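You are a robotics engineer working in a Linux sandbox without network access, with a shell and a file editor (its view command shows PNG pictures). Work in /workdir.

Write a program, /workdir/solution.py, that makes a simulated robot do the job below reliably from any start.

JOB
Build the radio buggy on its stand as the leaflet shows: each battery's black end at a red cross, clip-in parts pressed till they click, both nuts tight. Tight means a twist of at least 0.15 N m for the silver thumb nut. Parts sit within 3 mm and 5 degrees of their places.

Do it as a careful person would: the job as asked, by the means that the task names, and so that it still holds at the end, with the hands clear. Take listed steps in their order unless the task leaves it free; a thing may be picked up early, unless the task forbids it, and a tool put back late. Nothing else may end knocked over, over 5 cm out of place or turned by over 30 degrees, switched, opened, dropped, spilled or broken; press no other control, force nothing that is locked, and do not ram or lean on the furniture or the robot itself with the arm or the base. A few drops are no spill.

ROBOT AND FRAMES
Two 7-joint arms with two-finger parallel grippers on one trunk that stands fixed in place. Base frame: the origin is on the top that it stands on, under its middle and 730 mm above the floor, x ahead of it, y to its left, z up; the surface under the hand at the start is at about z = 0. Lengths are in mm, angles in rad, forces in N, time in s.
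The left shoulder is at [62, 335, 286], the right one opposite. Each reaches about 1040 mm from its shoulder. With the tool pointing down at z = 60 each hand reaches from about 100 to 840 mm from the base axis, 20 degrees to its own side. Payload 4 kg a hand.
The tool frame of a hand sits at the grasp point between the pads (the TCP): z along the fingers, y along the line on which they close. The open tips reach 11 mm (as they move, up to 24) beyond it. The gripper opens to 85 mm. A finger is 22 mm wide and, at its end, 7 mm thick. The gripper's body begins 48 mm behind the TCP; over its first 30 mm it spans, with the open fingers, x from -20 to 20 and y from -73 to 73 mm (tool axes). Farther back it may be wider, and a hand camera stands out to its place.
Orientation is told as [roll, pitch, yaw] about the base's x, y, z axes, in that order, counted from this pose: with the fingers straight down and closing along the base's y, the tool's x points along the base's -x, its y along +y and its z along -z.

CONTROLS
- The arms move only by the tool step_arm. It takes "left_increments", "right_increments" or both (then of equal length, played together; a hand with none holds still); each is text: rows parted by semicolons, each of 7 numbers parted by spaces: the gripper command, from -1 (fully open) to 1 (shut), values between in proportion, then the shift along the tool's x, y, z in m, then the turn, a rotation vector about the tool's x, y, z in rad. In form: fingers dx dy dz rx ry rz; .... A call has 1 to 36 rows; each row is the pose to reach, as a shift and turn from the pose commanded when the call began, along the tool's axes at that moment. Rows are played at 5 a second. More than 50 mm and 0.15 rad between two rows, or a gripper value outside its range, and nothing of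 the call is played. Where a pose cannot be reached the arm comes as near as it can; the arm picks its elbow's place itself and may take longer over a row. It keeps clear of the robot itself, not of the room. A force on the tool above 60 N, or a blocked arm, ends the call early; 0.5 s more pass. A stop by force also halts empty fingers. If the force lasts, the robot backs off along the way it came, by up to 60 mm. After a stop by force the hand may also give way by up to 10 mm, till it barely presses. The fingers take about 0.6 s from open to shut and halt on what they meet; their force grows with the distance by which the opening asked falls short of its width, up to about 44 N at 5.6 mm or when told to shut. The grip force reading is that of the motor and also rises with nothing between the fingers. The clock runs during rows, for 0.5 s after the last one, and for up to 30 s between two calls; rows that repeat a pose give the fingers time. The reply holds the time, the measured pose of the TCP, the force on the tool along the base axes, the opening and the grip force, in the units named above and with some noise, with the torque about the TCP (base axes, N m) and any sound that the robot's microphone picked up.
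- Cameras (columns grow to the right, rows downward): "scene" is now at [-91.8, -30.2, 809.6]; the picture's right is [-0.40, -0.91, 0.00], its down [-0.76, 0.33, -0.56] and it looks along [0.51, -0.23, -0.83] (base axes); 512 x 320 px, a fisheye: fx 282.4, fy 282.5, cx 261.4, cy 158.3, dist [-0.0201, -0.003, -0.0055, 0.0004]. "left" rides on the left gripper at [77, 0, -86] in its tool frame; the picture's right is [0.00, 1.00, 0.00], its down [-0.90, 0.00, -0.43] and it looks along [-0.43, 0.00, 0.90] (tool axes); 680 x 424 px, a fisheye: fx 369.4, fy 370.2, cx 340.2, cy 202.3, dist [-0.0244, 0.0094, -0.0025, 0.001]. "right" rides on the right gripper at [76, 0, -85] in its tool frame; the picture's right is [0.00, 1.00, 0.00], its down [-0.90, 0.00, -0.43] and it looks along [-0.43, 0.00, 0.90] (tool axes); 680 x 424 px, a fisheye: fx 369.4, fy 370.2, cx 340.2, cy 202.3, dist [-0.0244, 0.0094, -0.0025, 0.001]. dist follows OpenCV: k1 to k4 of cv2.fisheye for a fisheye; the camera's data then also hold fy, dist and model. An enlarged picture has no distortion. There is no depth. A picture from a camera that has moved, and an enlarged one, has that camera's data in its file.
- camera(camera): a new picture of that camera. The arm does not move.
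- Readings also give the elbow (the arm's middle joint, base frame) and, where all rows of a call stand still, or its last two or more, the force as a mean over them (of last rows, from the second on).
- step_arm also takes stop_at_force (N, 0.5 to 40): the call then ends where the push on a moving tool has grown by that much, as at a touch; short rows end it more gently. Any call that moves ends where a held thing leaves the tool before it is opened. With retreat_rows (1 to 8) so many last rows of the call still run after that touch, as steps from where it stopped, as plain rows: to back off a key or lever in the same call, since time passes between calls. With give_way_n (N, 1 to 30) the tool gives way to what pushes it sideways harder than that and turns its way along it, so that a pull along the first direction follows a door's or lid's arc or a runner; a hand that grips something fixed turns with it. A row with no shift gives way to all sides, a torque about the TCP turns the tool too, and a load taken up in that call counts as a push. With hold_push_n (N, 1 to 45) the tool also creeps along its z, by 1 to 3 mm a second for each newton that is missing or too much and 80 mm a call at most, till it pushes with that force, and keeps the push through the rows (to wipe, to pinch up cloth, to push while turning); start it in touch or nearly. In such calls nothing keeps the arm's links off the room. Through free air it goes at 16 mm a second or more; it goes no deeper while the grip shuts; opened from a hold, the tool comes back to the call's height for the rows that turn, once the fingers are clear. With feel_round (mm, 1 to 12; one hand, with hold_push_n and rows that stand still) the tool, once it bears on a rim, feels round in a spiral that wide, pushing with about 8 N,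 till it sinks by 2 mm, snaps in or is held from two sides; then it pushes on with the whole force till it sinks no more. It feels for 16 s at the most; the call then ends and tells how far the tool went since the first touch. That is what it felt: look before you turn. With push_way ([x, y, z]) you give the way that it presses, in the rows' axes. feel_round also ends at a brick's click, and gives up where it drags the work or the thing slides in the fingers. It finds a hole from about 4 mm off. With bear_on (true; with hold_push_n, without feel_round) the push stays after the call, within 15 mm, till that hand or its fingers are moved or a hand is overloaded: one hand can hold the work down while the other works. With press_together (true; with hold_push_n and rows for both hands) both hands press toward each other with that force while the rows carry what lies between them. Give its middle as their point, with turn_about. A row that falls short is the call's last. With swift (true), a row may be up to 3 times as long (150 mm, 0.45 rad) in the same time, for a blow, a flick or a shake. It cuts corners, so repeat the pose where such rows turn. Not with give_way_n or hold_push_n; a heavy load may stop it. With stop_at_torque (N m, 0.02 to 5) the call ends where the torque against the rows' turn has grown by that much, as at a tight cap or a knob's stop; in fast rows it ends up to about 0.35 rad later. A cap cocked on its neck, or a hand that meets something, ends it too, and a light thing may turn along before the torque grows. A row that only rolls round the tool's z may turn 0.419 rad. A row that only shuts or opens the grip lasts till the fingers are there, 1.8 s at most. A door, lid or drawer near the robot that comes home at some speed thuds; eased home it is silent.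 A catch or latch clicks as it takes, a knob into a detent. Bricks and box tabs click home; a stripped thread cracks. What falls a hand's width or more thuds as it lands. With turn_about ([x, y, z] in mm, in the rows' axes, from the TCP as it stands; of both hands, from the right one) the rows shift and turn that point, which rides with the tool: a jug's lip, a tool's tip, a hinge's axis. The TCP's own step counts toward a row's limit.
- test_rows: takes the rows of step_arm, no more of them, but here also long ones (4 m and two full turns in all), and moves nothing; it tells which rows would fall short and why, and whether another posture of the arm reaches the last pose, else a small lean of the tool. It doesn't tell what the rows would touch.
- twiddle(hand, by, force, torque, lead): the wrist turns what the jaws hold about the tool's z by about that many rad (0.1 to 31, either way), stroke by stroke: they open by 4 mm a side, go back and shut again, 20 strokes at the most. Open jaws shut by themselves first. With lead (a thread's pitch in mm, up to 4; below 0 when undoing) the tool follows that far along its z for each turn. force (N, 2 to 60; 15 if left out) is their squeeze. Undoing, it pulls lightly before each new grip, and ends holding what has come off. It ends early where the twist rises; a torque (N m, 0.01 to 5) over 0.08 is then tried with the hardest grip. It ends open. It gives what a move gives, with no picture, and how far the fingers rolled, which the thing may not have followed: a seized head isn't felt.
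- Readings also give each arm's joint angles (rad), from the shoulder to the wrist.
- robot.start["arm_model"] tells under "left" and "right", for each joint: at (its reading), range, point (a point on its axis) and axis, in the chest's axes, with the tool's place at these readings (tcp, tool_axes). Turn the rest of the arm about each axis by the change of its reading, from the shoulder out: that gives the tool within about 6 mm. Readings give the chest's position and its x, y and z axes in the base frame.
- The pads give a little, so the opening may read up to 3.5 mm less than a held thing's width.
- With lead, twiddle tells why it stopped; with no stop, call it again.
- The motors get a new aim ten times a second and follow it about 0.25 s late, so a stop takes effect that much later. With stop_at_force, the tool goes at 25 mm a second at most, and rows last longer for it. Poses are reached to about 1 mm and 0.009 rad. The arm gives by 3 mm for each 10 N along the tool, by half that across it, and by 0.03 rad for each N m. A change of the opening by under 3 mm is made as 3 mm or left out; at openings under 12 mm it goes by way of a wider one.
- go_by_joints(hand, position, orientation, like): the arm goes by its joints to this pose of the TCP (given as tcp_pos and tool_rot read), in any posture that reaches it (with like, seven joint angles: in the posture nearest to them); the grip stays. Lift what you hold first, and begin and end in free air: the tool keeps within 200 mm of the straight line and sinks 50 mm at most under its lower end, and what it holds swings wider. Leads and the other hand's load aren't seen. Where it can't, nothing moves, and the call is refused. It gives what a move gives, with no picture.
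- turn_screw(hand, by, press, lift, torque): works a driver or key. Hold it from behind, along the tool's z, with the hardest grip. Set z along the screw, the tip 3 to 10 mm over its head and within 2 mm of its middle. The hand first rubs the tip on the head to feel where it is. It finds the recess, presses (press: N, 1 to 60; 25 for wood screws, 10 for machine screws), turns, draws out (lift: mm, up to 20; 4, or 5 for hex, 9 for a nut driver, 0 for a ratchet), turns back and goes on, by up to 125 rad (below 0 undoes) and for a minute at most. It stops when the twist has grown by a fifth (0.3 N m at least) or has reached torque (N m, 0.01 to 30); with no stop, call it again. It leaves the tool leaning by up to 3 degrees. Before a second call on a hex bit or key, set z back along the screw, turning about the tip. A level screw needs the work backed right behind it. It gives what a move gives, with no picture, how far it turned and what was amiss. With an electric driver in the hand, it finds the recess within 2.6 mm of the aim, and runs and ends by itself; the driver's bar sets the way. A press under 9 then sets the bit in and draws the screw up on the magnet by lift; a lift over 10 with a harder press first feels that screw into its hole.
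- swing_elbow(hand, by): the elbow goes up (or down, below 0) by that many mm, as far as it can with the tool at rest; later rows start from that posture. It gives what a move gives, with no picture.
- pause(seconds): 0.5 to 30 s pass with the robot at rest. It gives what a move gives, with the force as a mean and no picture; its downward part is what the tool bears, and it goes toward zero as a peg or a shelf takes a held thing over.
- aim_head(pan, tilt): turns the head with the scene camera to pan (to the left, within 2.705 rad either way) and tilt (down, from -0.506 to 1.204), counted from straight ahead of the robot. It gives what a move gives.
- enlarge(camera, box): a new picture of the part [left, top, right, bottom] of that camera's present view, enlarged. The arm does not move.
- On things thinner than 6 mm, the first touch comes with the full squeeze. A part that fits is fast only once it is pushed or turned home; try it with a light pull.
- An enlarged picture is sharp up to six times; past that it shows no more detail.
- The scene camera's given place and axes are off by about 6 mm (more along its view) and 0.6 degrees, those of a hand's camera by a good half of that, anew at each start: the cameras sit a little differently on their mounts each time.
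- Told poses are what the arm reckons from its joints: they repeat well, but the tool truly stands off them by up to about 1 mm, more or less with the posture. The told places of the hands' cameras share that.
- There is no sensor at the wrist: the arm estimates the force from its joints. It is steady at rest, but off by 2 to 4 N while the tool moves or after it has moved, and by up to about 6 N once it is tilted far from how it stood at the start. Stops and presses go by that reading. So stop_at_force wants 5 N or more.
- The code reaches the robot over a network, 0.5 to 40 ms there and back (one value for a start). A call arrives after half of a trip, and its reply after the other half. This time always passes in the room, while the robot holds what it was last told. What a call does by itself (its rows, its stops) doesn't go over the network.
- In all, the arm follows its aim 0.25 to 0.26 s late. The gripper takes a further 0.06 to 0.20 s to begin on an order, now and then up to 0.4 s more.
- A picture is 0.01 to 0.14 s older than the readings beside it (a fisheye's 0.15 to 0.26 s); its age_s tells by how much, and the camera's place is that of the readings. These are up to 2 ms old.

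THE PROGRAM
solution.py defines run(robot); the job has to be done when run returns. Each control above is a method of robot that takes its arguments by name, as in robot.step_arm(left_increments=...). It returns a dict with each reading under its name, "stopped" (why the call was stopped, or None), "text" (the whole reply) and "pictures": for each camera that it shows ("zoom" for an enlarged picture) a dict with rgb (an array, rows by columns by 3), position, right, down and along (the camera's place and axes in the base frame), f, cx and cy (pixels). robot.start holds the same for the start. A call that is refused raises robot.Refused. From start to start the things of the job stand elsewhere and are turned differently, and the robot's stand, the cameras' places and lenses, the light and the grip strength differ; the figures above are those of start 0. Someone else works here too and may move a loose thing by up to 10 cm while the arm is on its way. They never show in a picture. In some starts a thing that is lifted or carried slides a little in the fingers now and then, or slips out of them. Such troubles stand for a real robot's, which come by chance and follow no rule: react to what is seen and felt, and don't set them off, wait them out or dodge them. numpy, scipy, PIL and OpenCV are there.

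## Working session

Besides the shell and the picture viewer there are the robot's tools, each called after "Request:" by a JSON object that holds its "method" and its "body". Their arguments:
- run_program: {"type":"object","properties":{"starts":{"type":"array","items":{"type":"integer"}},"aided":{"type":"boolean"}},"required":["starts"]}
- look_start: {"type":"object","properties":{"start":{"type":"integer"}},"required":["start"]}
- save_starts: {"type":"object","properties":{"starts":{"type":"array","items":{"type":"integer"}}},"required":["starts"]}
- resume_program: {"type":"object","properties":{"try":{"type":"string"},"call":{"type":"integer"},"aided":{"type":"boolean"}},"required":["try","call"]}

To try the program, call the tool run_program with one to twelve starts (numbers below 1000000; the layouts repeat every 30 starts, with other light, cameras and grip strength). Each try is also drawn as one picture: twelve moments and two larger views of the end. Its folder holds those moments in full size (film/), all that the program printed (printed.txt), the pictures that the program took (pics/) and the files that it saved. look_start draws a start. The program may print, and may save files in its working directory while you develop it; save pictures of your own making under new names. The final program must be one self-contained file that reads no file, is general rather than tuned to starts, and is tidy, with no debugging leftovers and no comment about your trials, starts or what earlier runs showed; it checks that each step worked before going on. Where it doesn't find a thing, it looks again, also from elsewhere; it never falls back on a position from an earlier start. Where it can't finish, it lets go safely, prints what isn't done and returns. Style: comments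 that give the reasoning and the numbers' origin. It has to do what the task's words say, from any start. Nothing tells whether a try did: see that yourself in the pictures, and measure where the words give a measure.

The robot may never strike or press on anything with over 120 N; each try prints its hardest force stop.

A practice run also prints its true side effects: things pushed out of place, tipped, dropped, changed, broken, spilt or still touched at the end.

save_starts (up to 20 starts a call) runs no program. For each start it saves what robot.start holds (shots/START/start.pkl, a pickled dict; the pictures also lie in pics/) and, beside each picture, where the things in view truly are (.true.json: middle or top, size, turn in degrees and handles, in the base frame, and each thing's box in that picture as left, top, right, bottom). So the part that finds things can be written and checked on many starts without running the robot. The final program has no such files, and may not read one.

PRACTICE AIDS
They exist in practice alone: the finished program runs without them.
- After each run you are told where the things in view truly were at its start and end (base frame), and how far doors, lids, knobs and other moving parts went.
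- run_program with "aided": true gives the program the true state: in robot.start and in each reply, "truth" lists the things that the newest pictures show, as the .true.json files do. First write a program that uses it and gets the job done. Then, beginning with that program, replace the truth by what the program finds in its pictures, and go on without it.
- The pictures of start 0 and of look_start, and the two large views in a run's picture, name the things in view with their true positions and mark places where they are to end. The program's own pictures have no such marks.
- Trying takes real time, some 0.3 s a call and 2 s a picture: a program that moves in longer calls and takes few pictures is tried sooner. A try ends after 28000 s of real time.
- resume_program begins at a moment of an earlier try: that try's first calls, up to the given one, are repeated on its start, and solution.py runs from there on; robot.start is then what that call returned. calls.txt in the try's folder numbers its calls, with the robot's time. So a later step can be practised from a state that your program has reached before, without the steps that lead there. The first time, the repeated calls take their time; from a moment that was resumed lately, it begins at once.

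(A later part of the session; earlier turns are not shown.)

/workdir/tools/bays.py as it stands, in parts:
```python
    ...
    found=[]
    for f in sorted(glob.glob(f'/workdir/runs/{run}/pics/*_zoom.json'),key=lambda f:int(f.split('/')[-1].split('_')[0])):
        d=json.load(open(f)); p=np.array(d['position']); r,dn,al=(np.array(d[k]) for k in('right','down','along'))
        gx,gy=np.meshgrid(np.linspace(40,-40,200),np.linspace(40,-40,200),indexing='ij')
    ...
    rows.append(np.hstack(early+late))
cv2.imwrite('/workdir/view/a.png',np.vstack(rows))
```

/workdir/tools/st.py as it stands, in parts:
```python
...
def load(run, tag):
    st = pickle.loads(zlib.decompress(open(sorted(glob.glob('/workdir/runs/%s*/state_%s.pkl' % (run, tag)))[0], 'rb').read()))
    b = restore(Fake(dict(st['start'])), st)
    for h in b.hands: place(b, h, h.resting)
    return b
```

View /workdir/runs/054_start304/film.png

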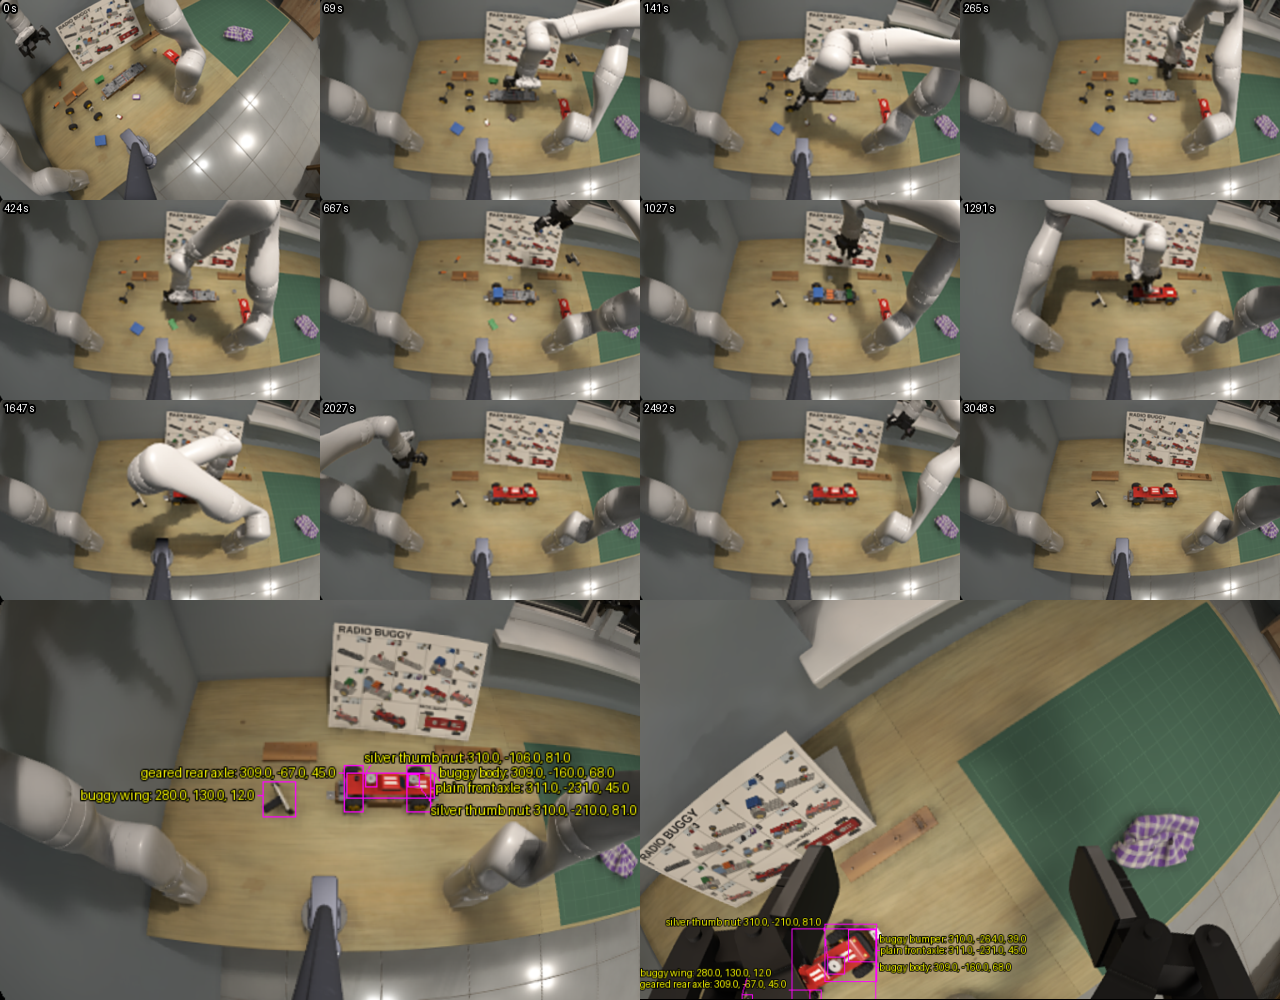

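```bash
cd /workdir; cat src/f_find.py
```

```text
# ---------------------------------------------------------------- finding things

def tones(log):
    """Brightness and two measures of hue, from log colours."""
    return np.stack([log.mean(-1), log[..., 0] - log[..., 1], log[..., 1] - log[..., 2]], -1)


TONES = tones(LOG_COLOURS).astype(np.float32)
TABLE, MAT, MIRROR, SILVER = map(PAINTS.index, ('table', 'mat', 'mirror', 'silver'))

# Gloss and shade change the strength of a hue far more than its kind; neutral paints take on some of the table's.
HUES = unit(TONES[:, 1:] + 0.15 * TONES[TABLE, 1:]).astype(np.float32)
SPREADS = (np.array([0.08, 0.04]) + np.linalg.norm(TONES[:, 1:], axis=1)[:, None] * (0.24, 0.06)).astype(np.float32)
SPREADS[[TABLE, MAT]] = 0.075, 0.05


def likeness(tone, paint):
    """From 0 to 1, how much each tone looks like the paint (one for all, or one each)."""
    bright, a, b = np.moveaxis(tone - TONES[paint], -1, 0)
    (c, s), (along, across) = HUES[paint].T, SPREADS[paint].T
    hue = ((a * c + b * s) / along) ** 2 + ((a * s - b * c) / across) ** 2
    # Shadows darken more than highlights brighten, and brightness alone rules nothing out.
    shade = (bright / np.where((paint == TABLE) & (bright > 0), 0.45, 0.65)) ** 2
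    return np.exp(-0.5 * (hue + np.minimum(shade, 5))).astype(np.float32)


def odds(likely, unlikely):
    """From -1 to 1, how much better one likeness is than another."""
    return np.log((likely + 0.05) / (unlikely + 0.05)) / 3


class TopView:
    """Pictures from one place, laid out in square cells on the table's plane."""

    def __init__(self, views, low, high, step):
        self.views, self.eye, self.low, self.step = views, views[0].pose[:3, 3], np.array(low[:2], float), step
        xs, ys = (np.arange(a, b, step) for a, b in zip(low[:2], high))
        self.points = np.stack(np.meshgrid(xs, ys, [0], indexing='ij'), -1)[:, :, 0]
        rgb, inside = np.ones(self.points.shape, np.float32), np.zeros(self.points.shape[:2])
        for view in views:
            pixels = view.pixels(self.points)
            depth = np.minimum(pixels, view.size - 1 - pixels).min(-1)
            better = depth > inside
            rgb[better], inside[better] = np.exp(sample(view.log, pixels)[better]) - 6, depth[better]
        self.seen = inside > 0
        # The table is the white card: the commonest colour that is yellowish under any of the room's lights.
        tone = tones(np.log(rgb[self.seen] + 6))
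        wooden = rgb[self.seen][(tone[:, 2] > 0.12) & (np.abs(tone[:, 1] - 0.08) < 0.18)]
        if len(wooden) > 0.2 * len(tone):
            grey = wooden.mean(1, keepdims=True)
            views[0].mount.gains = COLOURS['table'] / np.median(wooden / grey, axis=0) / np.percentile(grey, 60)
        self.tone = tones(np.log(rgb * views[0].mount.gains + 6)).astype(np.float32)
        self.likeness = functools.cache(lambda paint: likeness(self.tone, paint))
        # A green mat covers one end of the table. It differs from the green clamp by its size.
        span = (int(90 / step),) * 2
        mat = cv2.dilate((cv2.blur(self.likeness(MAT) * self.seen, span) > 0.25).astype(np.uint8), np.ones(span))
        self.bare = np.maximum(self.likeness(TABLE), mat * self.likeness(MAT))
        self.ground = self.bare.copy()

    def mask(self, room):
        """Leaves out what robot and furniture hide and what is off the table, with a few millimetres to spare."""
        coarse, screens = self.points[2::5, 2::5], room.screens(self.eye)
        hidden = np.any([thing.cast(self.eye, coarse.reshape(-1, 3) - self.eye)[0] < 1 for thing in screens], axis=0)
        hidden = cv2.dilate(hidden.reshape(coarse.shape[:2]).astype(np.uint8), np.ones((3, 3)))
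        self.seen &= cv2.resize(hidden, self.seen.shape[::-1]) == 0
        for view in self.views:
            view.cover = screens
        if room.table is not None:
            places = self.points[..., :2]
            self.seen &= ((places > room.table[0] + 6) & (places < room.table[1] - 6)).all(-1)

    def cells(self, points):
        """The cells in line with the points and the eye."""
        spread = self.eye[2] / np.maximum(self.eye[2] - points[..., 2:], 0.2 * self.eye[2])
        return np.round((self.eye[:2] + (points[..., :2] - self.eye[:2]) * spread - self.low) / self.step).astype(int)

    def lifted(self, point, z):
        """The point of the same line of sight at another height."""
        return self.eye + (point - self.eye) * (self.eye[2] - z) / (self.eye[2] - point[2])

    def stencil(self, thing):
        """The thing drawn in cells: its first cell, and from there on its paint in each, or -1."""
        spacing = round(0.6 * self.step, 1)
        points = carry(thing.pose, thing.solid.skin(spacing))
        order = np.argsort(points[:, 2])        # along a line of sight, the highest point is the nearest
        cells = self.cells(points[order])
        first = cells.min(0)
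        paints = np.full(cells.max(0) - first + 1, -1, np.int8)
        paints[tuple((cells - first).T)] = thing.solid.skin_paints(spacing)[order]
        # On its side, a nut mirrors the ceiling in its rim and the table in its face.
        if abs(thing.pose[2, 2]) < 0.7:
            paints = np.select([paints == MIRROR, paints == SILVER], [SILVER, MIRROR], paints)
        return first, paints

    def covered(self, thing):
        """The seen cells that the thing covers, its paint in each, and what share of it they are."""
        first, paints = self.stencil(thing)
        cells = np.argwhere(paints >= 0) + first
        paints = paints[paints >= 0]
        shown = self.shows_cells(cells)
        return tuple(cells[shown].T), paints[shown], shown.mean()

    def shows_cells(self, cells):
        within = ((cells >= 0) & (cells < self.seen.shape)).all(-1)
        return within & self.seen[tuple((cells * within[..., None]).T)]

    def explain(self, thing):
        """Makes a known thing part of the background, so that nothing else is seen in it."""
        rays = self.points[::2, ::2] - self.eye
        near = np.linalg.norm(np.cross(unit(rays), thing.middle - self.eye), axis=2) < thing.solid.radius
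        if near.any():
            reach, paints = thing.cast(self.eye, rays[near])
            for paint in np.unique(paints[reach < np.inf]):
                area = np.zeros(self.seen.shape, np.uint8)
                area[::2, ::2][near] = (paints == paint) & (reach < np.inf)
                area = cv2.dilate(area, np.ones((5, 5))) > 0
                self.ground[area] = np.maximum(self.ground[area], self.likeness(paint)[area])

    def judge(self, thing):
        """How well the colours bear the thing out.

        Gives its score in mm2, that as a share of the best possible, the share of the thing that is in sight,
        and the share of a ring round it that nothing accounts for.
        """
        cells, paints, share = self.covered(thing)
        score = odds(likeness(self.tone[cells], paints), self.ground[cells]).sum()
        clear = odds(0.6, likeness(TONES[paints], TABLE)).clip(0).sum()
        first, paints = self.stencil(thing)
        area = np.pad(paints >= 0, 4).astype(np.uint8)
        ring = np.argwhere(cv2.dilate(area, np.ones((7, 7))) > cv2.dilate(area, np.ones((3, 3)))) + first - 4
        strange = self.ground[tuple(ring[self.shows_cells(ring)].T)] < 0.08
        odd = strange.sum()
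        return (score - 0.5 * odd) * self.step ** 2, score / (clear + 1), share, odd / (len(strange) + 1)

    def evidence(self, paint, first, shape):
        """For a block of cells, how much each speaks for the paint; nothing where it is not seen."""
        out = np.zeros(shape, np.float32)
        low, high = np.clip([first, first + shape], 0, self.seen.shape)
        block = np.s_[low[0]:high[0], low[1]:high[1]]
        if (high > low).all():
            a, b = low - first, high - first
            out[a[0]:b[0], a[1]:b[1]] = odds(self.likeness(paint)[block], self.ground[block]) * self.seen[block]
        return out

    def spots(self, solid, least):
        """The middles of unexplained patches in the solid's colours, of at least this area, the largest first."""
        whole = np.zeros(2, int), self.seen.shape
        best = np.max([self.evidence(paint, *whole) for paint in set(solid.paints)], axis=0)
        reach = int(0.8 * solid.radius / self.step)
        area = cv2.boxFilter(cv2.medianBlur(best.clip(0), 3), -1, (2 * reach + 1,) * 2,
                             normalize=False, borderType=cv2.BORDER_CONSTANT)
        area = cv2.GaussianBlur(area, (0, 0), reach / 3) * self.step ** 2
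        peaks = (area >= cv2.dilate(area, np.ones((reach + 1,) * 2))) & (area > least)
        return self.points[peaks][np.argsort(-area[peaks])][:10]

    def slid(self, solid, pose, reach):
        """The best place for the solid within reach of the pose, at that height and turn; with its score."""
        first, paints = self.stencil(Thing(solid, pose))
        border = int(reach / self.step) + 1
        scores = sum(cv2.matchTemplate(self.evidence(paint, first - border, np.add(paints.shape, 2 * border)),
                                       (paints == paint).astype(np.float32), cv2.TM_CCORR)
                     for paint in np.unique(paints[paints >= 0]))
        move = (np.array(np.unravel_index(scores.argmax(), scores.shape)) - border) * self.step
        return scores.max(), shift(*move * (1 - carry(pose, solid.middle)[2] / self.eye[2]), 0) @ pose

    def match(self, solid, lyings, spot, level=0, keep=1):
        """The likeliest few distinct poses for the solid near the spot, lying on a surface of this height."""
        found = []
        for lying in lyings:
            middle = carry(lying, solid.middle)
            at = self.lifted(spot, level + middle[2]) - middle
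            found.append(self.slid(solid, shift(at) @ lying, 0.6 * solid.radius + 6))
        found.sort(key=lambda item: -item[0])
        chosen = []
        for score, pose in found:
            new = all(apart(pose, other)[1] > 0.6 or pose[2, :3] @ other[2, :3] < 0.98 for other in chosen)
            if len(chosen) < keep and score > 0.7 * found[0][0] and new:
                middle = shift(carry(pose, solid.middle))
                turns = (middle @ turn(Z * yaw) @ inv(middle) @ pose for yaw in (0, -0.05, 0.05, -0.1, 0.1))
                finer = [self.slid(solid, near, 4 * self.step) for near in turns]
                chosen.append(max(finer, key=lambda item: item[0])[1])
        return chosen

    def fixture(self, solid, yaws, height=0, spots=None):
        """The best match for a large thing that stands upright, or None."""
        lyings = [shift(height * Z) @ turn(Z * yaw) for yaw in yaws]
        spots = self.spots(solid, 1500)[:4] if spots is None else spots
        found = [Thing(solid, pose) for spot in spots for pose in self.match(solid, lyings, spot, keep=2)]
        found = [thing for thing in found if self.judge(thing)[1] > 0.3]

        def merit(thing):
            support = fit(self.views, thing, [], (5, 5, 0.05, 0.0005, 0.0005, 0.03), (2 * self.step + 2, 2.5, 1.2))
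            score, _, _, strange = self.judge(thing)
            return score * ((support + 0.3) * (1 - strange)) ** 2

        return max(found, key=merit, default=None)


def find_room(room, views):
    """Finds table, walls, leaflet, chassis and racks in the head's pictures."""
    del room.furniture[1:]
    room.table = None
    top = TopView(views, (-300, -900), (900, 900), 3)
    top.mask(room)
    patches = cv2.morphologyEx((top.bare * top.seen > 0.5).astype(np.uint8), cv2.MORPH_OPEN, np.ones((9, 9)))
    bare = top.points[patches > 0, :2]
    room.table = bare.min(0), bare.max(0)
    # The leaflet faces the robot. Its pictures must not be taken for things, so it comes first; and its
    # printed lines would mislead a fit by edges, so it goes by colour alone.
    coarse = TopView(views, *room.table, 6)
    coarse.mask(room)
    lyings = [turn(Z * yaw) for yaw in np.arange(-0.8, 0.81, 0.2)]
    found = [Thing(LEAFLET, pose) for spot in coarse.spots(LEAFLET, 1500)[:4]
             for pose in coarse.match(LEAFLET, lyings, spot)]
    room.furniture += sorted(found, key=lambda thing: coarse.judge(thing)[0] * coarse.judge(thing)[1] ** 2)[-1:]
    top.mask(room)
    found = []
    for solid, height in ((CHASSIS, DECK), (BATTERY_RACK, 0), (AERIAL_RACK, 0)):
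        found.append(top.fixture(solid, STEPS, height))
        if found[-1] is not None:
            top.explain(found[-1])
    room.chassis, room.racks = found[0], list(filter(None, found[1:]))
    # The table stands in a corner. From 780 mm along the back wall, a window sill juts 65 mm out of it.
    # What is far behind the robot has not been seen, so that counts as a wall too.
    back, left = room.table[1]
    room.furniture += [Thing(Solid([box(*spans, 'robot')]), np.eye(4)) for spans in (
        ((-400, 1000), (left, left + 300), (0, 1200)), ((back, back + 300), (-1200, 1200), (0, 1200)),
        ((back - 65, back + 300), (-1200, left - 780), (165, 275)), ((-800, -450), (-1200, 1200), (0, 1200)))]


def top_view(room, view, point, reach):
    """A hand's picture of the table within reach of the point."""
    top = TopView([view], point - reach, point + reach, round(max(0.8, reach / 170), 1))
    top.mask(room)
    return top


def lying_doubt(part, shift_, turn_):
    """How a part that lies on a level surface may be off."""
    spins = part.kind.round_about is not None and abs(part.pose[2, :3] @ part.kind.round_about) > 0.9
    return shift_, shift_, 0.3, 0.004, 0.004, 0.001 if spins else turn_


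def find_parts(top, room, wanted, guesses):
    """Parts of the wanted kinds in the view. The clearest match comes first; nothing else is seen in its place."""
    wanted, matches, found = list(wanted), [], []
    for kind in dict.fromkeys(wanted):
        for spot in top.spots(kind.solid, 60):
            level = room.level(top.lifted(spot, 20))
            matches += [Part(kind, pose) for pose in top.match(kind.solid, kind.lyings, spot, level, keep=5)]
    matches = [part for part in matches if top.judge(part)[1] > 0.15] + list(guesses)
    for part in matches:
        part.support = fit(top.views, part, room.things, lying_doubt(part, 2, 0.05), (3, 1.5, 0.8))
    while True:
        judged = [(*top.judge(part), part) for part in matches if part.kind in wanted]
        if DBG: print(*['%s s%.0f q%.2f v%.2f r%.2f E%.2f %s' % (p.kind.name, a, b, c, d, p.support, p.middle.round()) for a, b, c, d, p in judged], '', sep='\n')  #DEV
        # Colours and edges have both to agree, and most of it has to be in sight with nothing odd round it.
        judged = [(max(score, 50) * part.support ** 3 * (1.3 if part.rests_like(part.kind.rests[0]) else 1), part)
                  for score, quality, share, strange, part in judged
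                  if (quality > 0.2 and score > 100 or part in guesses) and part.support > part.kind.least_support
                  and (share > 0.6 or score > 2500) and strange < 0.45]
        if not judged:
            return found
        best = max(judged, key=lambda item: item[0])[1]
        best.info = *top.judge(best), best.support  #DEV
        matches = [part for _, part in judged if not part.overlaps(best)]
        wanted.remove(best.kind)
        top.explain(best)
        found.append(best)


def examine(room, top, wanted, guesses=()):
    """Brings the room's list of loose parts up to date with the view; returns those found in it."""
    # Upright in its rack, the aerial shows too little of itself to be found by its colours.
    guesses = [*guesses, *(Part(AERIAL, rack.pose @ shift(12 * Z)) for rack in room.racks if rack.solid is AERIAL_RACK)]
    # A part that is only half in sight keeps the pose that it has; the others have to be found anew.
    guesses += [part for part in room.parts if top.covered(part)[2] > 0.75]
    room.parts = [part for part in room.parts if part not in guesses]
    for thing in room.things:
        top.explain(thing)
    found = find_parts(top, room, wanted, [part for part in guesses if not any(map(part.overlaps, room.parts))])
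    room.parts = [part for part in room.parts if not any(part.overlaps(other) for other in found)] + found
    return found


class Evidence:
    """How well poses of a part account for the colours in a picture, beyond what is known to be there."""

    def __init__(self, view, part, others):
        # Some 2000 points stand for the part; the picture is taken in cells so large that these leave no holes.
        spacing = round(np.sqrt(len(part.solid.skin(2)) / 500), 1)
        self.view, self.points, self.paints = view, part.solid.skin(spacing), part.solid.skin_paints(spacing)
        self.step = 1.2 * spacing * view.f / np.linalg.norm(part.middle - view.pose[:3, 3])
        pixels = np.stack(np.meshgrid(*(np.arange(0, size, self.step) for size in view.size), indexing='ij'), -1)
        depth, paints = (a.reshape(pixels.shape[:2]) for a in view.cast([*others, *view.cover], pixels.reshape(-1, 2)))
        self.depth = np.minimum(depth, view.pose[2, 3] / np.maximum(-view.rays(pixels)[..., 2], 1e-3)) + spacing
        tone = tones(np.log((np.exp(sample(view.log, pixels)) - 6) * view.mount.gains + 6))
        ground = np.max([likeness(tone, paint) * cv2.dilate((paints == paint).astype(np.uint8), np.ones((3, 3)))
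                         for paint in np.unique(paints)] + [likeness(tone, MAT)], axis=0)
        self.odds = np.array([odds(likeness(tone, paint), ground) for paint in range(len(PAINTS))])

    def score(self, pose):
        local = carry(inv(self.view.pose) @ pose, self.points)
        order = np.argsort(-local[:, 2])        # the nearest point is drawn last
        cells = np.round((self.view.centre + self.view.f * local[order, :2] / local[order, 2:]) / self.step).astype(int)
        within = ((cells >= 0) & (cells < self.depth.shape)).all(1)
        order, (u, v), drawn = order[within], cells[within].T, np.zeros(self.depth.shape, np.float32)
        drawn[u, v] = self.odds[self.paints[order], u, v] * (local[order, 2] < self.depth[u, v])
        return drawn.sum()


def agreed(views, thing, others):
    """How well the edges in all views support a pose. Each view may be off by the millimetre that the arm is."""
    doubt = 0.5, 0.5, 0.5, 0.003, 0.003, 0.003
    return np.mean([fit([view], Thing(thing.solid, thing.pose), others, doubt, (1.5, 0.7)) for view in views])


def lies_level(part, views, others):
    """Whether all views bear out that the part lies level, as it was taken to; if so, they refine its pose."""
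    others = [thing for thing in others if thing is not part]
    level = Thing(part.solid, part.pose)
    fit(views, level, others, lying_doubt(part, 2, 0.05))
    if min(agreed([view], level, others) for view in views) < 0.82:
        return False
    part.pose = level.pose
    return True


def settle(part, views, others):
    """Finds how a part lies that may lean on something or have fallen: roughly by its colours, then by its edges."""
    dice, solid, centred = np.random.default_rng(0), part.solid, shift(part.solid.middle)
    evidence = [Evidence(view, part, others) for view in views]

    def score(pose):
        return sum(one.score(pose) for one in evidence)

    def climb(pose, sizes):
        """Random nudges of these sizes in mm, of which those are kept that do good."""
        best = score(pose)
        for size in sizes:
            twist = dice.normal(0, size, 6) * np.repeat((1, 1.5 / solid.radius), 3) * (dice.random(6) < 0.5)
            tried = nudged(pose @ centred, twist) @ inv(centred)
            better = score(tried)
            if better > best:
                best, pose = better, tried
        return best, pose

    seeds = [shift(part.middle - carry(lying, solid.middle)) @ lying for lying in part.kind.lyings]
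    rough = sorted((climb(seed, np.linspace(12, 4, 50)) for seed in (part.pose, *seeds)), key=lambda item: -item[0])
    fine = [climb(pose, np.geomspace(6, 0.5, 250))[1] for _, pose in rough[:12]]
    found = [Thing(solid, pose) for pose in (part.pose, *fine)]
    supports = []
    for thing in found:
        fit(views, thing, others, (3, 3, 3, 0.1, 0.1, 0.1), (4, 2, 1))
        # It can neither hover nor lie inside anything.
        skin = carry(thing.pose, solid.skin(2))
        nearest = min(skin[:, 2].min(), *(other.clearance(skin).min() for other in others))
        supports.append(agreed(views, thing, others) - 0.05 * max(0, abs(nearest) - 1.5))
    scores = np.array([score(thing.pose) for thing in found])
    best = np.argmax(supports + 0.5 * scores / np.abs(scores).max())
    if DBG: print(*['%.2f %4.0f %s %s' % (a, b, t.middle, t.pose[2, :3]) for a, b, t in zip(supports, scores, found)], best, sep='\n')  #DEV
    part.pose, part.support = found[best].pose, supports[best]


def roll_scores(view, pose, rolls):
    """How well the picture bears out that the motor is rolled about its shaft by each of these angles.

    Being nearly round, it fits its edges much the same in any roll. What tells is how wide its red cap looks,
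    the sharp creases beside a flat, and that a flat mirrors evenly where a round side does not.
    """
    eye = carry(inv(pose), view.pose[:3, 3])
    far, ahead, pixel = np.hypot(eye[0], eye[2]), unit(eye * (1, 0, 1)), np.linalg.norm(eye) / view.f
    across, along = np.arange(-12, 12, 0.05), np.arange(-12, 12, 0.5)
    bulge = np.sqrt(np.maximum(100 - across ** 2, 0))[:, None]

    def steps(pixels):
        """The steps in colour over twice so many pixels, all across the cap and all across the can."""
        sides = [(across[:, None] + s * pixels * pixel) * (1 - bulge / far) * np.cross(Y, ahead) for s in (-1, 1)]
        low, high = (sample(view.log, view.pixels(carry(pose, side + bulge * ahead + along[:, None, None] * Y)))
                     for side in sides)
        return np.array([np.median((high - low)[rows], axis=0) for rows in (along < -8.4, along > -7.4)])

    # A highlight's edge grows with the span that it is taken over; a crease is all there within two pixels.
    narrow, wide = (np.linalg.norm(stress_hue(steps(pixels)), axis=2) for pixels in (1, 3))
    crease = np.log1p((0.5, 1) @ (narrow - wide / 3).clip(0) / 0.024).clip(0, 2) / 2 - 0.5
    reddening = (steps(2)[0] @ (1, -1, 0) * -np.sign(across)).clip(0)
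    rim = 0.6 * (reddening / (reddening + 0.15)) ** 2
    slope = np.linalg.norm(steps(4)[1], axis=1) / (8 * pixel)
    even = np.cumsum((0.03 - slope) / (0.03 + slope)) * 0.05 / 12.6
    # The outline begins at the creases of the flat that faces the eye. The shaft may be 1.5 mm off to the side.
    arc = np.linspace(0.684, np.pi - 0.684, 15)
    angles = ((rolls - np.arctan2(eye[0], eye[2])) % np.pi - np.pi / 2)[:, None] + np.r_[-arc, arc]
    outline, off = 10 * np.sin(angles) * far / (far - 10 * np.cos(angles)), np.arange(-1.5, 1.6, 0.1)[:, None, None]
    rims, creases = np.c_[outline.min(1) - 0.15, outline.max(1) + 0.15], outline[:, [0, 15]]
    inner = (np.abs(creases - rims) > 0.65) & (np.cos(angles[:, [0, 15]]) > 0.1)
    scores = (np.interp(rims + off, across, rim) + np.interp(creases + off, across, crease) * inner
              + np.interp(creases + (0.4, -0.4) + off, across, even) * (-1, 1) - 0.05 * off ** 2)
    return scores.sum(2).max(0)


def correct_roll(view, motor, others, lead):
    """Rolls the motor's pose about its shaft, if the view is from its side and another roll leads by this score."""
    rolls = np.radians(np.arange(-90, 90, 2))
    scores = roll_scores(view, motor.pose, rolls)
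    from_side = abs(unit(view.pose[:3, 3] - motor.middle) @ motor.pose[:3, 1]) < 0.8
    note('roll', np.degrees(rolls[scores.argmax()]), scores.max() - scores[np.abs(rolls) < 0.04].max(), from_side)
    if from_side and scores.max() > scores[np.abs(rolls) < 0.04].max() + lead:
        motor.pose = motor.pose @ turn(Y * rolls[scores.argmax()])
        fit([view], motor, others, (1.5, 1.5, 1.5, 0.005, 0.005, 0.005))
```

```bash
cd /workdir && cat src/g_work.py
```

```text
# ---------------------------------------------------------------- looking about

class Lookout:
    """Uses the cameras to keep the room's picture of things true."""

    def __init__(self, session, room):
        self.session, self.room = session, room

    def park(self):
        for hand in self.room.hands:
            joints = self.room.parking(hand)
            self.room.travel(hand, joints)
            hand.resting = joints

    def get_bearings(self, pan):
        """Finds the room's fixed things with the head, and then more exactly with the hands."""
        room, mount = self.room, Mount()
        # The first look is only good for getting the arms out of the way; later ones are spares.
        for k, aside in enumerate((0, 0, -0.4, 0.4)):
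            self.session.call('aim_head', pan=pan + aside, tilt=1.1)
            # Six overlapping squares cover its picture of 512 x 320 pixels.
            find_room(room, [self.session.enlarge('scene', (u, v, u + 190, v + 190), mount)
                             for u in (0, 161, 322) for v in (0, 130)])
            note('room', room.table, *[(t.pose[:3, 3], np.degrees(rotvec(t.pose)[2]).round()) for t in (*room.things, *room.furniture[1:-4])])
            if k and room.chassis is not None and len(room.racks) == 2:
                break
            self.park()
        if room.chassis is None:
            raise Trouble('the chassis is not in sight')
        rough = room.chassis.pose
        for hand in room.hands:
            self.calibrate(hand)
        # The head's camera is off by much the same for all that it saw.
        error = (room.chassis.pose - rough)[:3, 3] * (1, 1, 0)
        room.table = tuple(corner + error[:2] for corner in room.table)
        for thing in (*room.racks, *room.furniture[1:]):
            thing.pose = shift(error) @ thing.pose
        for rack in room.racks:
            top = self.look_down(rack.middle, rack.solid.radius + 40)
            yaw = np.arctan2(rack.pose[1, 0], rack.pose[0, 0])
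            rack.pose = (top.fixture(rack.solid, (yaw, yaw + np.pi), spots=[top.lifted(rack.middle, 0)]) or rack).pose
            note('rack', rack.pose[:3, 3], np.degrees(rotvec(rack.pose)[2]), view=top.views[0], things=[rack])

    def calibrate(self, hand):
        """Finds how the hand's camera truly sits, and the chassis with it, by looking at that from several sides."""
        room, chassis, shots = self.room, self.room.chassis, []
        room.make_way(hand)
        side = np.sign(hand.chain.shoulder[1])
        # Four views from different sides and distances tell the camera's offset from the chassis' place.
        # The others are spares.
        for bearing, tilt, distance in ((0, 0.45, 230), (-1.5, 0.6, 200), (-3.0, 0.45, 170), (-2.3, 0.2, 240),
                                        (1.2, 0.45, 200), (-0.8, 0.5, 180), (2.3, 0.45, 220), (0.5, 0.25, 260)):
            pose = hand.pose_to_see(chassis.pose[:3, 3], side * bearing, tilt, distance)
            joints, _ = room.posture(hand, [pose], FULL_GAP, low=True, like=hand.joints)
            if joints is None or len(shots) == 4:
                continue
            try:
                room.travel(hand, joints)
            except Trouble as trouble:
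                print(f'a look at the chassis was left out: {trouble}')
                continue
            view = hand.look(chassis.outline())
            # The head's view may be 15 mm off, too far for edges to be matched; the colours bring it nearer.
            top = top_view(room, view, chassis.middle, 260)
            lying = shift(-chassis.pose[:3, 3] * (1, 1, 0)) @ chassis.pose
            seen = Thing(CHASSIS, (*top.match(CHASSIS, [lying], top.lifted(chassis.middle, 0)), chassis.pose)[0])
            support = fit([view], seen, [], (8, 8, 8, 0.02, 0.02, 0.03), (10, 5, 2.5, 1.2, 0.6))
            note('calibrate', hand.name, support, seen.pose[:3, 3], view=view, things=[seen])
            if support > 0.55:
                shots.append((view.told, inv(view.pose) @ seen.pose))
                hand.mount.offset, chassis.pose = solve_mount(shots, chassis.pose)
        note('mount', len(shots), hand.mount.offset[:3, 3], np.degrees(rotvec(hand.mount.offset)), chassis.pose[:3, 3], np.degrees(rotvec(chassis.pose)))
        if len(shots) < 3:
            raise Trouble('the chassis cannot be made out')

    def aim(self, point, sights, distance):
        """Brings a hand's camera to a sight of the point that is easily reached and unblocked; returns the hand.

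        sights: the bearings and tilts to choose from, each with its cost.
        """
        room, found = self.room, []
        options = [(cost + 0.4 * np.linalg.norm(hand.chain.shoulder - point) / 200, k, hand, bearing, tilt)
                   for k, (hand, (bearing, tilt, cost)) in enumerate(itertools.product(room.hands, sights))]
        for cost, k, hand, bearing, tilt in sorted(options):
            if found and cost > min(found)[0]:
                break
            pose = hand.pose_to_see(point, bearing, tilt, distance, above=0.17)
            eye = carry(pose, hand.camera[:3, 3])
            rays = point + 25 * BALL * (1, 1, 0) - eye
            blocked = np.any([thing.cast(eye, rays)[0] < 0.9 for thing in room.tall], axis=0).mean()
            joints, awkward = room.posture(hand, [pose], FULL_GAP, low=True, margin=20)
            if joints is not None and blocked < 0.5:
                cost += 4 * blocked + awkward + 0.2 * np.abs(joints - hand.joints).max()
                found.append((cost, k, hand, joints))
        if not found:
            raise Trouble('no camera can get a look at the place')
        _, _, hand, joints = min(found)
        room.make_way(hand)
        room.travel(hand, joints)
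        if hand.asked_gap < FULL_GAP:
            hand.set_gap(FULL_GAP)
        return hand

    def look_down(self, point, reach, slant=0):
        """A top view of all within reach of the point, from as nearly overhead as can be, or else with this slant."""
        sights = [(bearing, tilt, 3 * abs(tilt - slant)) for bearing in STEPS[::2] for tilt in (0, 0.25, 0.5, 0.75)]
        hand = self.aim(point, sights, 330)
        return top_view(self.room, hand.look(point + reach * BALL * (1, 1, 0)), point, reach + 15)

    def search(self, needed, wanted, around, slant=0, guesses=(), thorough=False):
        """Looks over the table, outwards from a point, until the needed kinds are all there.

        Wanted ones are noted on the way. thorough: also looks for a part that has fallen on other things.
        """
        room = self.room
        (near, right), (far, left) = room.table
        xs, ys = np.arange(near + 40, far - 40, 30), np.arange(right + 40, left - 40, 30)
        unseen = np.array(list(itertools.product(xs, ys, [0])))
        unseen = unseen[np.min([thing.clearance(unseen + 10 * Z) for thing in room.tall], axis=0) > 30]

        def lacking():
            families = collections.Counter(kind.family for kind in needed)
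            families.subtract(part.kind.family for part in room.parts)
            return [kind for kind in needed if families[kind.family] > 0]

        while len(unseen) and lacking():
            worth = np.exp(-np.linalg.norm(unseen - around, axis=1) / 250)
            point = unseen[np.argmax((cdist(unseen, unseen) < 140) @ worth * worth)]
            unseen = unseen[np.linalg.norm(unseen - point, axis=1) > 70]
            try:
                top = self.look_down(point, 200, slant)
                before = room.parts
                examine(room, top, wanted, guesses)
                found = [part for part in room.parts if top.covered(part)[2] > 0.5]  #DEV
                # Near the picture's rim a part may be cut off, so that does not count as seen.
                inner = int(22 / top.step)
                top.seen = cv2.erode(top.seen.astype(np.uint8), np.ones((2 * inner + 1,) * 2), borderValue=0) > 0
                unseen = unseen[~top.shows_cells(top.cells(unseen))]
                # What was seen before and is missed now gets a look from right above, before other places.
                places = np.array([point, *(part.middle for part in room.parts)])
                for part in before:
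                    if np.linalg.norm(places - part.middle, axis=1).min() > 40:
                        unseen = np.vstack([unseen, *[part.middle * (1, 1, 0)] * 30])
                note('search', point, len(unseen), *found, view=top.views[0], things=found, top=(point, 215))
                if thorough and len({kind.family for kind in lacking()}) == 1:
                    self.rummage(top, lacking()[0])
            except Trouble as trouble:
                print(f'a look at the table was left out: {trouble}')

    def rummage(self, top, kind):
        """A part that has fallen on something may lie anyhow, so any unexplained patch of its colours is studied."""
        parts = []
        for spot in top.spots(kind.solid, 0.06 * len(kind.solid.skin(2))):
            middle = top.lifted(spot, self.room.level(top.lifted(spot, 30)) + 10)
            parts.append(Part(kind, shift(middle - carry(kind.rests[0], kind.solid.middle)) @ kind.rests[0]))
        for part in [part for part in parts if self.room.touching(part, 15)][:2]:
            self.study(part, top.views[0])
            if part in self.room.parts:
                break

    def inspect(self, seen, kind, wanted, slant=0, guesses=()):
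        """Looks closely at where a part was seen; returns the nearest part of this kind as it lies now, or None."""
        room, point = self.room, seen.middle
        room.parts = [other for other in room.parts if other is not seen]
        top = self.look_down(point, seen.solid.radius + 60, slant)
        found = examine(room, top, wanted, [seen, *guesses])
        note('inspect', kind.name, *found, view=top.views[0], things=found, top=(point, seen.solid.radius + 75))
        found = [other for other in found if other.kind is kind]
        if not found:
            return None
        part = min(found, key=lambda other: np.linalg.norm(other.middle - point))
        if room.misses or part.support < 0.7 or room.touching(part, 3):
            self.study(part, top.views[0])
        room.recall_face(part)
        return part if part in room.parts else None

    def study(self, part, view):
        """Looks from more sides at a part and those that it may lean on; what proves false is struck off.

        One view does not tell how high they are or how they lean.
        """
        room, views = self.room, [view]
        heap = [part, *(other for other in room.touching(part, 8) if other in room.parts)]
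        fixed = [thing for thing in room.things if thing not in heap]
        skin = carry(part.pose, part.solid.skin(4))
        note('study', *heap, view=view, things=heap)
        while len(views) < 4:
            sights = []
            for bearing in STEPS[::2]:
                line = np.array([0.68 * np.cos(bearing), 0.68 * np.sin(bearing), -0.73])
                eye = part.middle - 230 * line
                hidden = np.any([thing.cast(eye, skin - eye)[0] < 0.97 for thing in fixed], axis=0).mean()
                alike = max(line @ unit(part.middle - view.pose[:3, 3]) for view in views)
                sights += [(bearing, tilt, 4 * hidden + 3 * (0.75 - tilt) + 8 * alike) for tilt in (0.75, 0.5)]
            views.append(self.aim(part.middle, sights, 230).look(np.vstack([one.outline(30) for one in heap])))
            note('study+', view=views[-1], things=heap)
            if len(views) == 2 and all(one.support > 0.7 and lies_level(one, views, room.things) for one in heap):
                note('settle level', part)
                return
        room.parts = [other for other in room.parts if other not in heap]
        # The clearest comes first, and nothing else is then seen in its place.
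        for one in sorted(heap, key=lambda one: -one.support):
            before = one.pose  #DEV
            settle(one, views, room.things)
            note('settle', one, np.degrees(rotvec(one.pose @ inv(before))), view=views[-1], things=[one])
            if one.support > one.kind.least_support + 0.05 and not any(map(one.overlaps, room.parts)):
                room.parts.append(one)
```

```bash
cd /workdir && cat > tools/at.py <<'E'
"""at.py run x y z half from_pic [max] [dist]: crops of the pictures that show a point"""
import sys, glob, json, numpy as np, cv2
run=sys.argv[1]; P0=np.array(sys.argv[2:5],float); half=float(sys.argv[5]); n0=int(sys.argv[6]); mx=int(sys.argv[7]) if len(sys.argv)>7 else 12; dist=float(sys.argv[8]) if len(sys.argv)>8 else 450
ims=[]
for f in sorted(glob.glob(f'/workdir/runs/{run}/pics/*_zoom.json'),key=lambda f:int(f.split('/')[-1].split('_')[0])):
    n=int(f.split('/')[-1].split('_')[0])
    if n<n0: continue
    d=json.load(open(f)); p=np.array(d['position']); r,dn,al=(np.array(d[k]) for k in('right','down','along'))
    P=P0-p; z=P@al
    if z<20 or np.linalg.norm(P)>dist: continue
    u=d['f']*(P@r)/z+d['cx']; v=d['f']*(P@dn)/z+d['cy']; im=cv2.imread(f[:-4]+'png'); h,w=im.shape[:2]
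    if not(10<u<w-10 and 10<v<h-10): continue
    s=half*d['f']/z/190
    o=cv2.warpAffine(im,np.array([[s,0,u-190*s],[0,s,v-190*s]]),(380,380),flags=cv2.INTER_CUBIC|cv2.WARP_INVERSE_MAP)
    cv2.putText(o,f'{n} {p.round().astype(int)}',(3,16),0,0.55,(0,255,255),2); ims.append(o)
    if len(ims)==mx: break
print(len(ims))
while len(ims)%4: ims.append(np.zeros_like(ims[0]))
cv2.imwrite('/workdir/view/a.png',np.vstack([np.hstack(ims[i:i+4]) for i in range(0,len(ims),4)]))
E
grep -n "twiddle" runs/054_start304/calls.txt | tail -2; awk '$1>=575 && $1<=640' runs/054_start304/calls.txt | awk '{printf "%s:%s:%s  ", $1,$2,$4}'; ls runs/054_start304/pics | grep json | awk -F_ '{print $1}' | sort -n | tail -3
```

```text
575:575 1692.7 s twiddle
582:582 1719.5 s twiddle
575:1692.7:twiddle  576:1693.8:step_arm  577:1694.7:step_arm  578:1703.9:go_by_joints  579:1705.6:go_by_joints  580:1705.6:enlarge  581:1708.2:step_arm  582:1719.5:twiddle  583:1720.6:step_arm  584:1720.6:enlarge  585:1723.5:go_by_joints  586:1725.0:step_arm  587:1725.0:enlarge  588:1727.7:go_by_joints  589:1727.7:enlarge  590:1732.9:go_by_joints  591:1732.9:enlarge  592:1735.5:go_by_joints  593:1735.5:enlarge  594:1742.8:go_by_joints  595:1742.8:enlarge  596:1744.2:go_by_joints  597:1744.2:enlarge  598:1751.3:go_by_joints  599:1751.3:enlarge  600:1754.6:go_by_joints  601:1754.6:enlarge  602:1760.6:go_by_joints  603:1760.6:enlarge  604:1767.7:go_by_joints  605:1767.7:enlarge  606:1769.2:go_by_joints  607:1769.2:enlarge  608:1776.5:go_by_joints  609:1776.5:enlarge  610:1780.7:go_by_joints  611:1780.7:enlarge  612:1787.6:go_by_joints  613:1787.6:enlarge  614:1794.7:go_by_joints  615:1794.7:enlarge  616:1796.2:go_by_joints  617:1796.2:enlarge  618:1798.7:go_by_joints  619:1798.7:enlarge  620:1807.8:step_arm  621:1811.1:go_by_joints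  622:1819.0:go_by_joints  623:1822.4:go_by_joints  624:1822.4:enlarge  625:1823.5:step_arm  626:1825.4:step_arm  627:1826.7:step_arm  628:1827.8:step_arm  629:1827.8:enlarge  630:1831.6:go_by_joints  631:1832.9:step_arm  632:1834.2:go_by_joints  633:1835.8:step_arm  634:1835.8:enlarge  635:1842.6:go_by_joints  636:1842.6:enlarge  637:1849.2:go_by_joints  638:1849.2:enlarge  639:1854.3:go_by_joints  640:1854.3:enlarge  1147
1151
1155
```

```bash
cd /workdir && ls runs/054_start304/pics | grep json | sort -n | awk -F. '{printf "%s ", $1}' | tr ' ' '\n' | awk -F_ '$1>640 && $1<760' | tr '\n' ' '; python3 tools/at.py 054_start304 346 -95 42 75 670 16 520
```

```text
643_zoom 645_zoom 647_zoom 650_zoom 652_zoom 654_zoom 656_zoom 658_zoom 660_zoom 662_zoom 664_zoom 666_zoom 668_zoom 670_zoom 672_zoom 674_zoom 676_zoom 681_zoom 687_zoom 692_zoom 694_zoom 696_zoom 698_zoom 700_zoom 702_zoom 704_zoom 708_zoom 712_zoom 716_zoom 721_zoom 723_zoom 726_zoom 730_zoom 734_zoom 738_zoom 740_zoom 742_zoom 746_zoom 750_zoom 754_zoom 757_zoom 16
```

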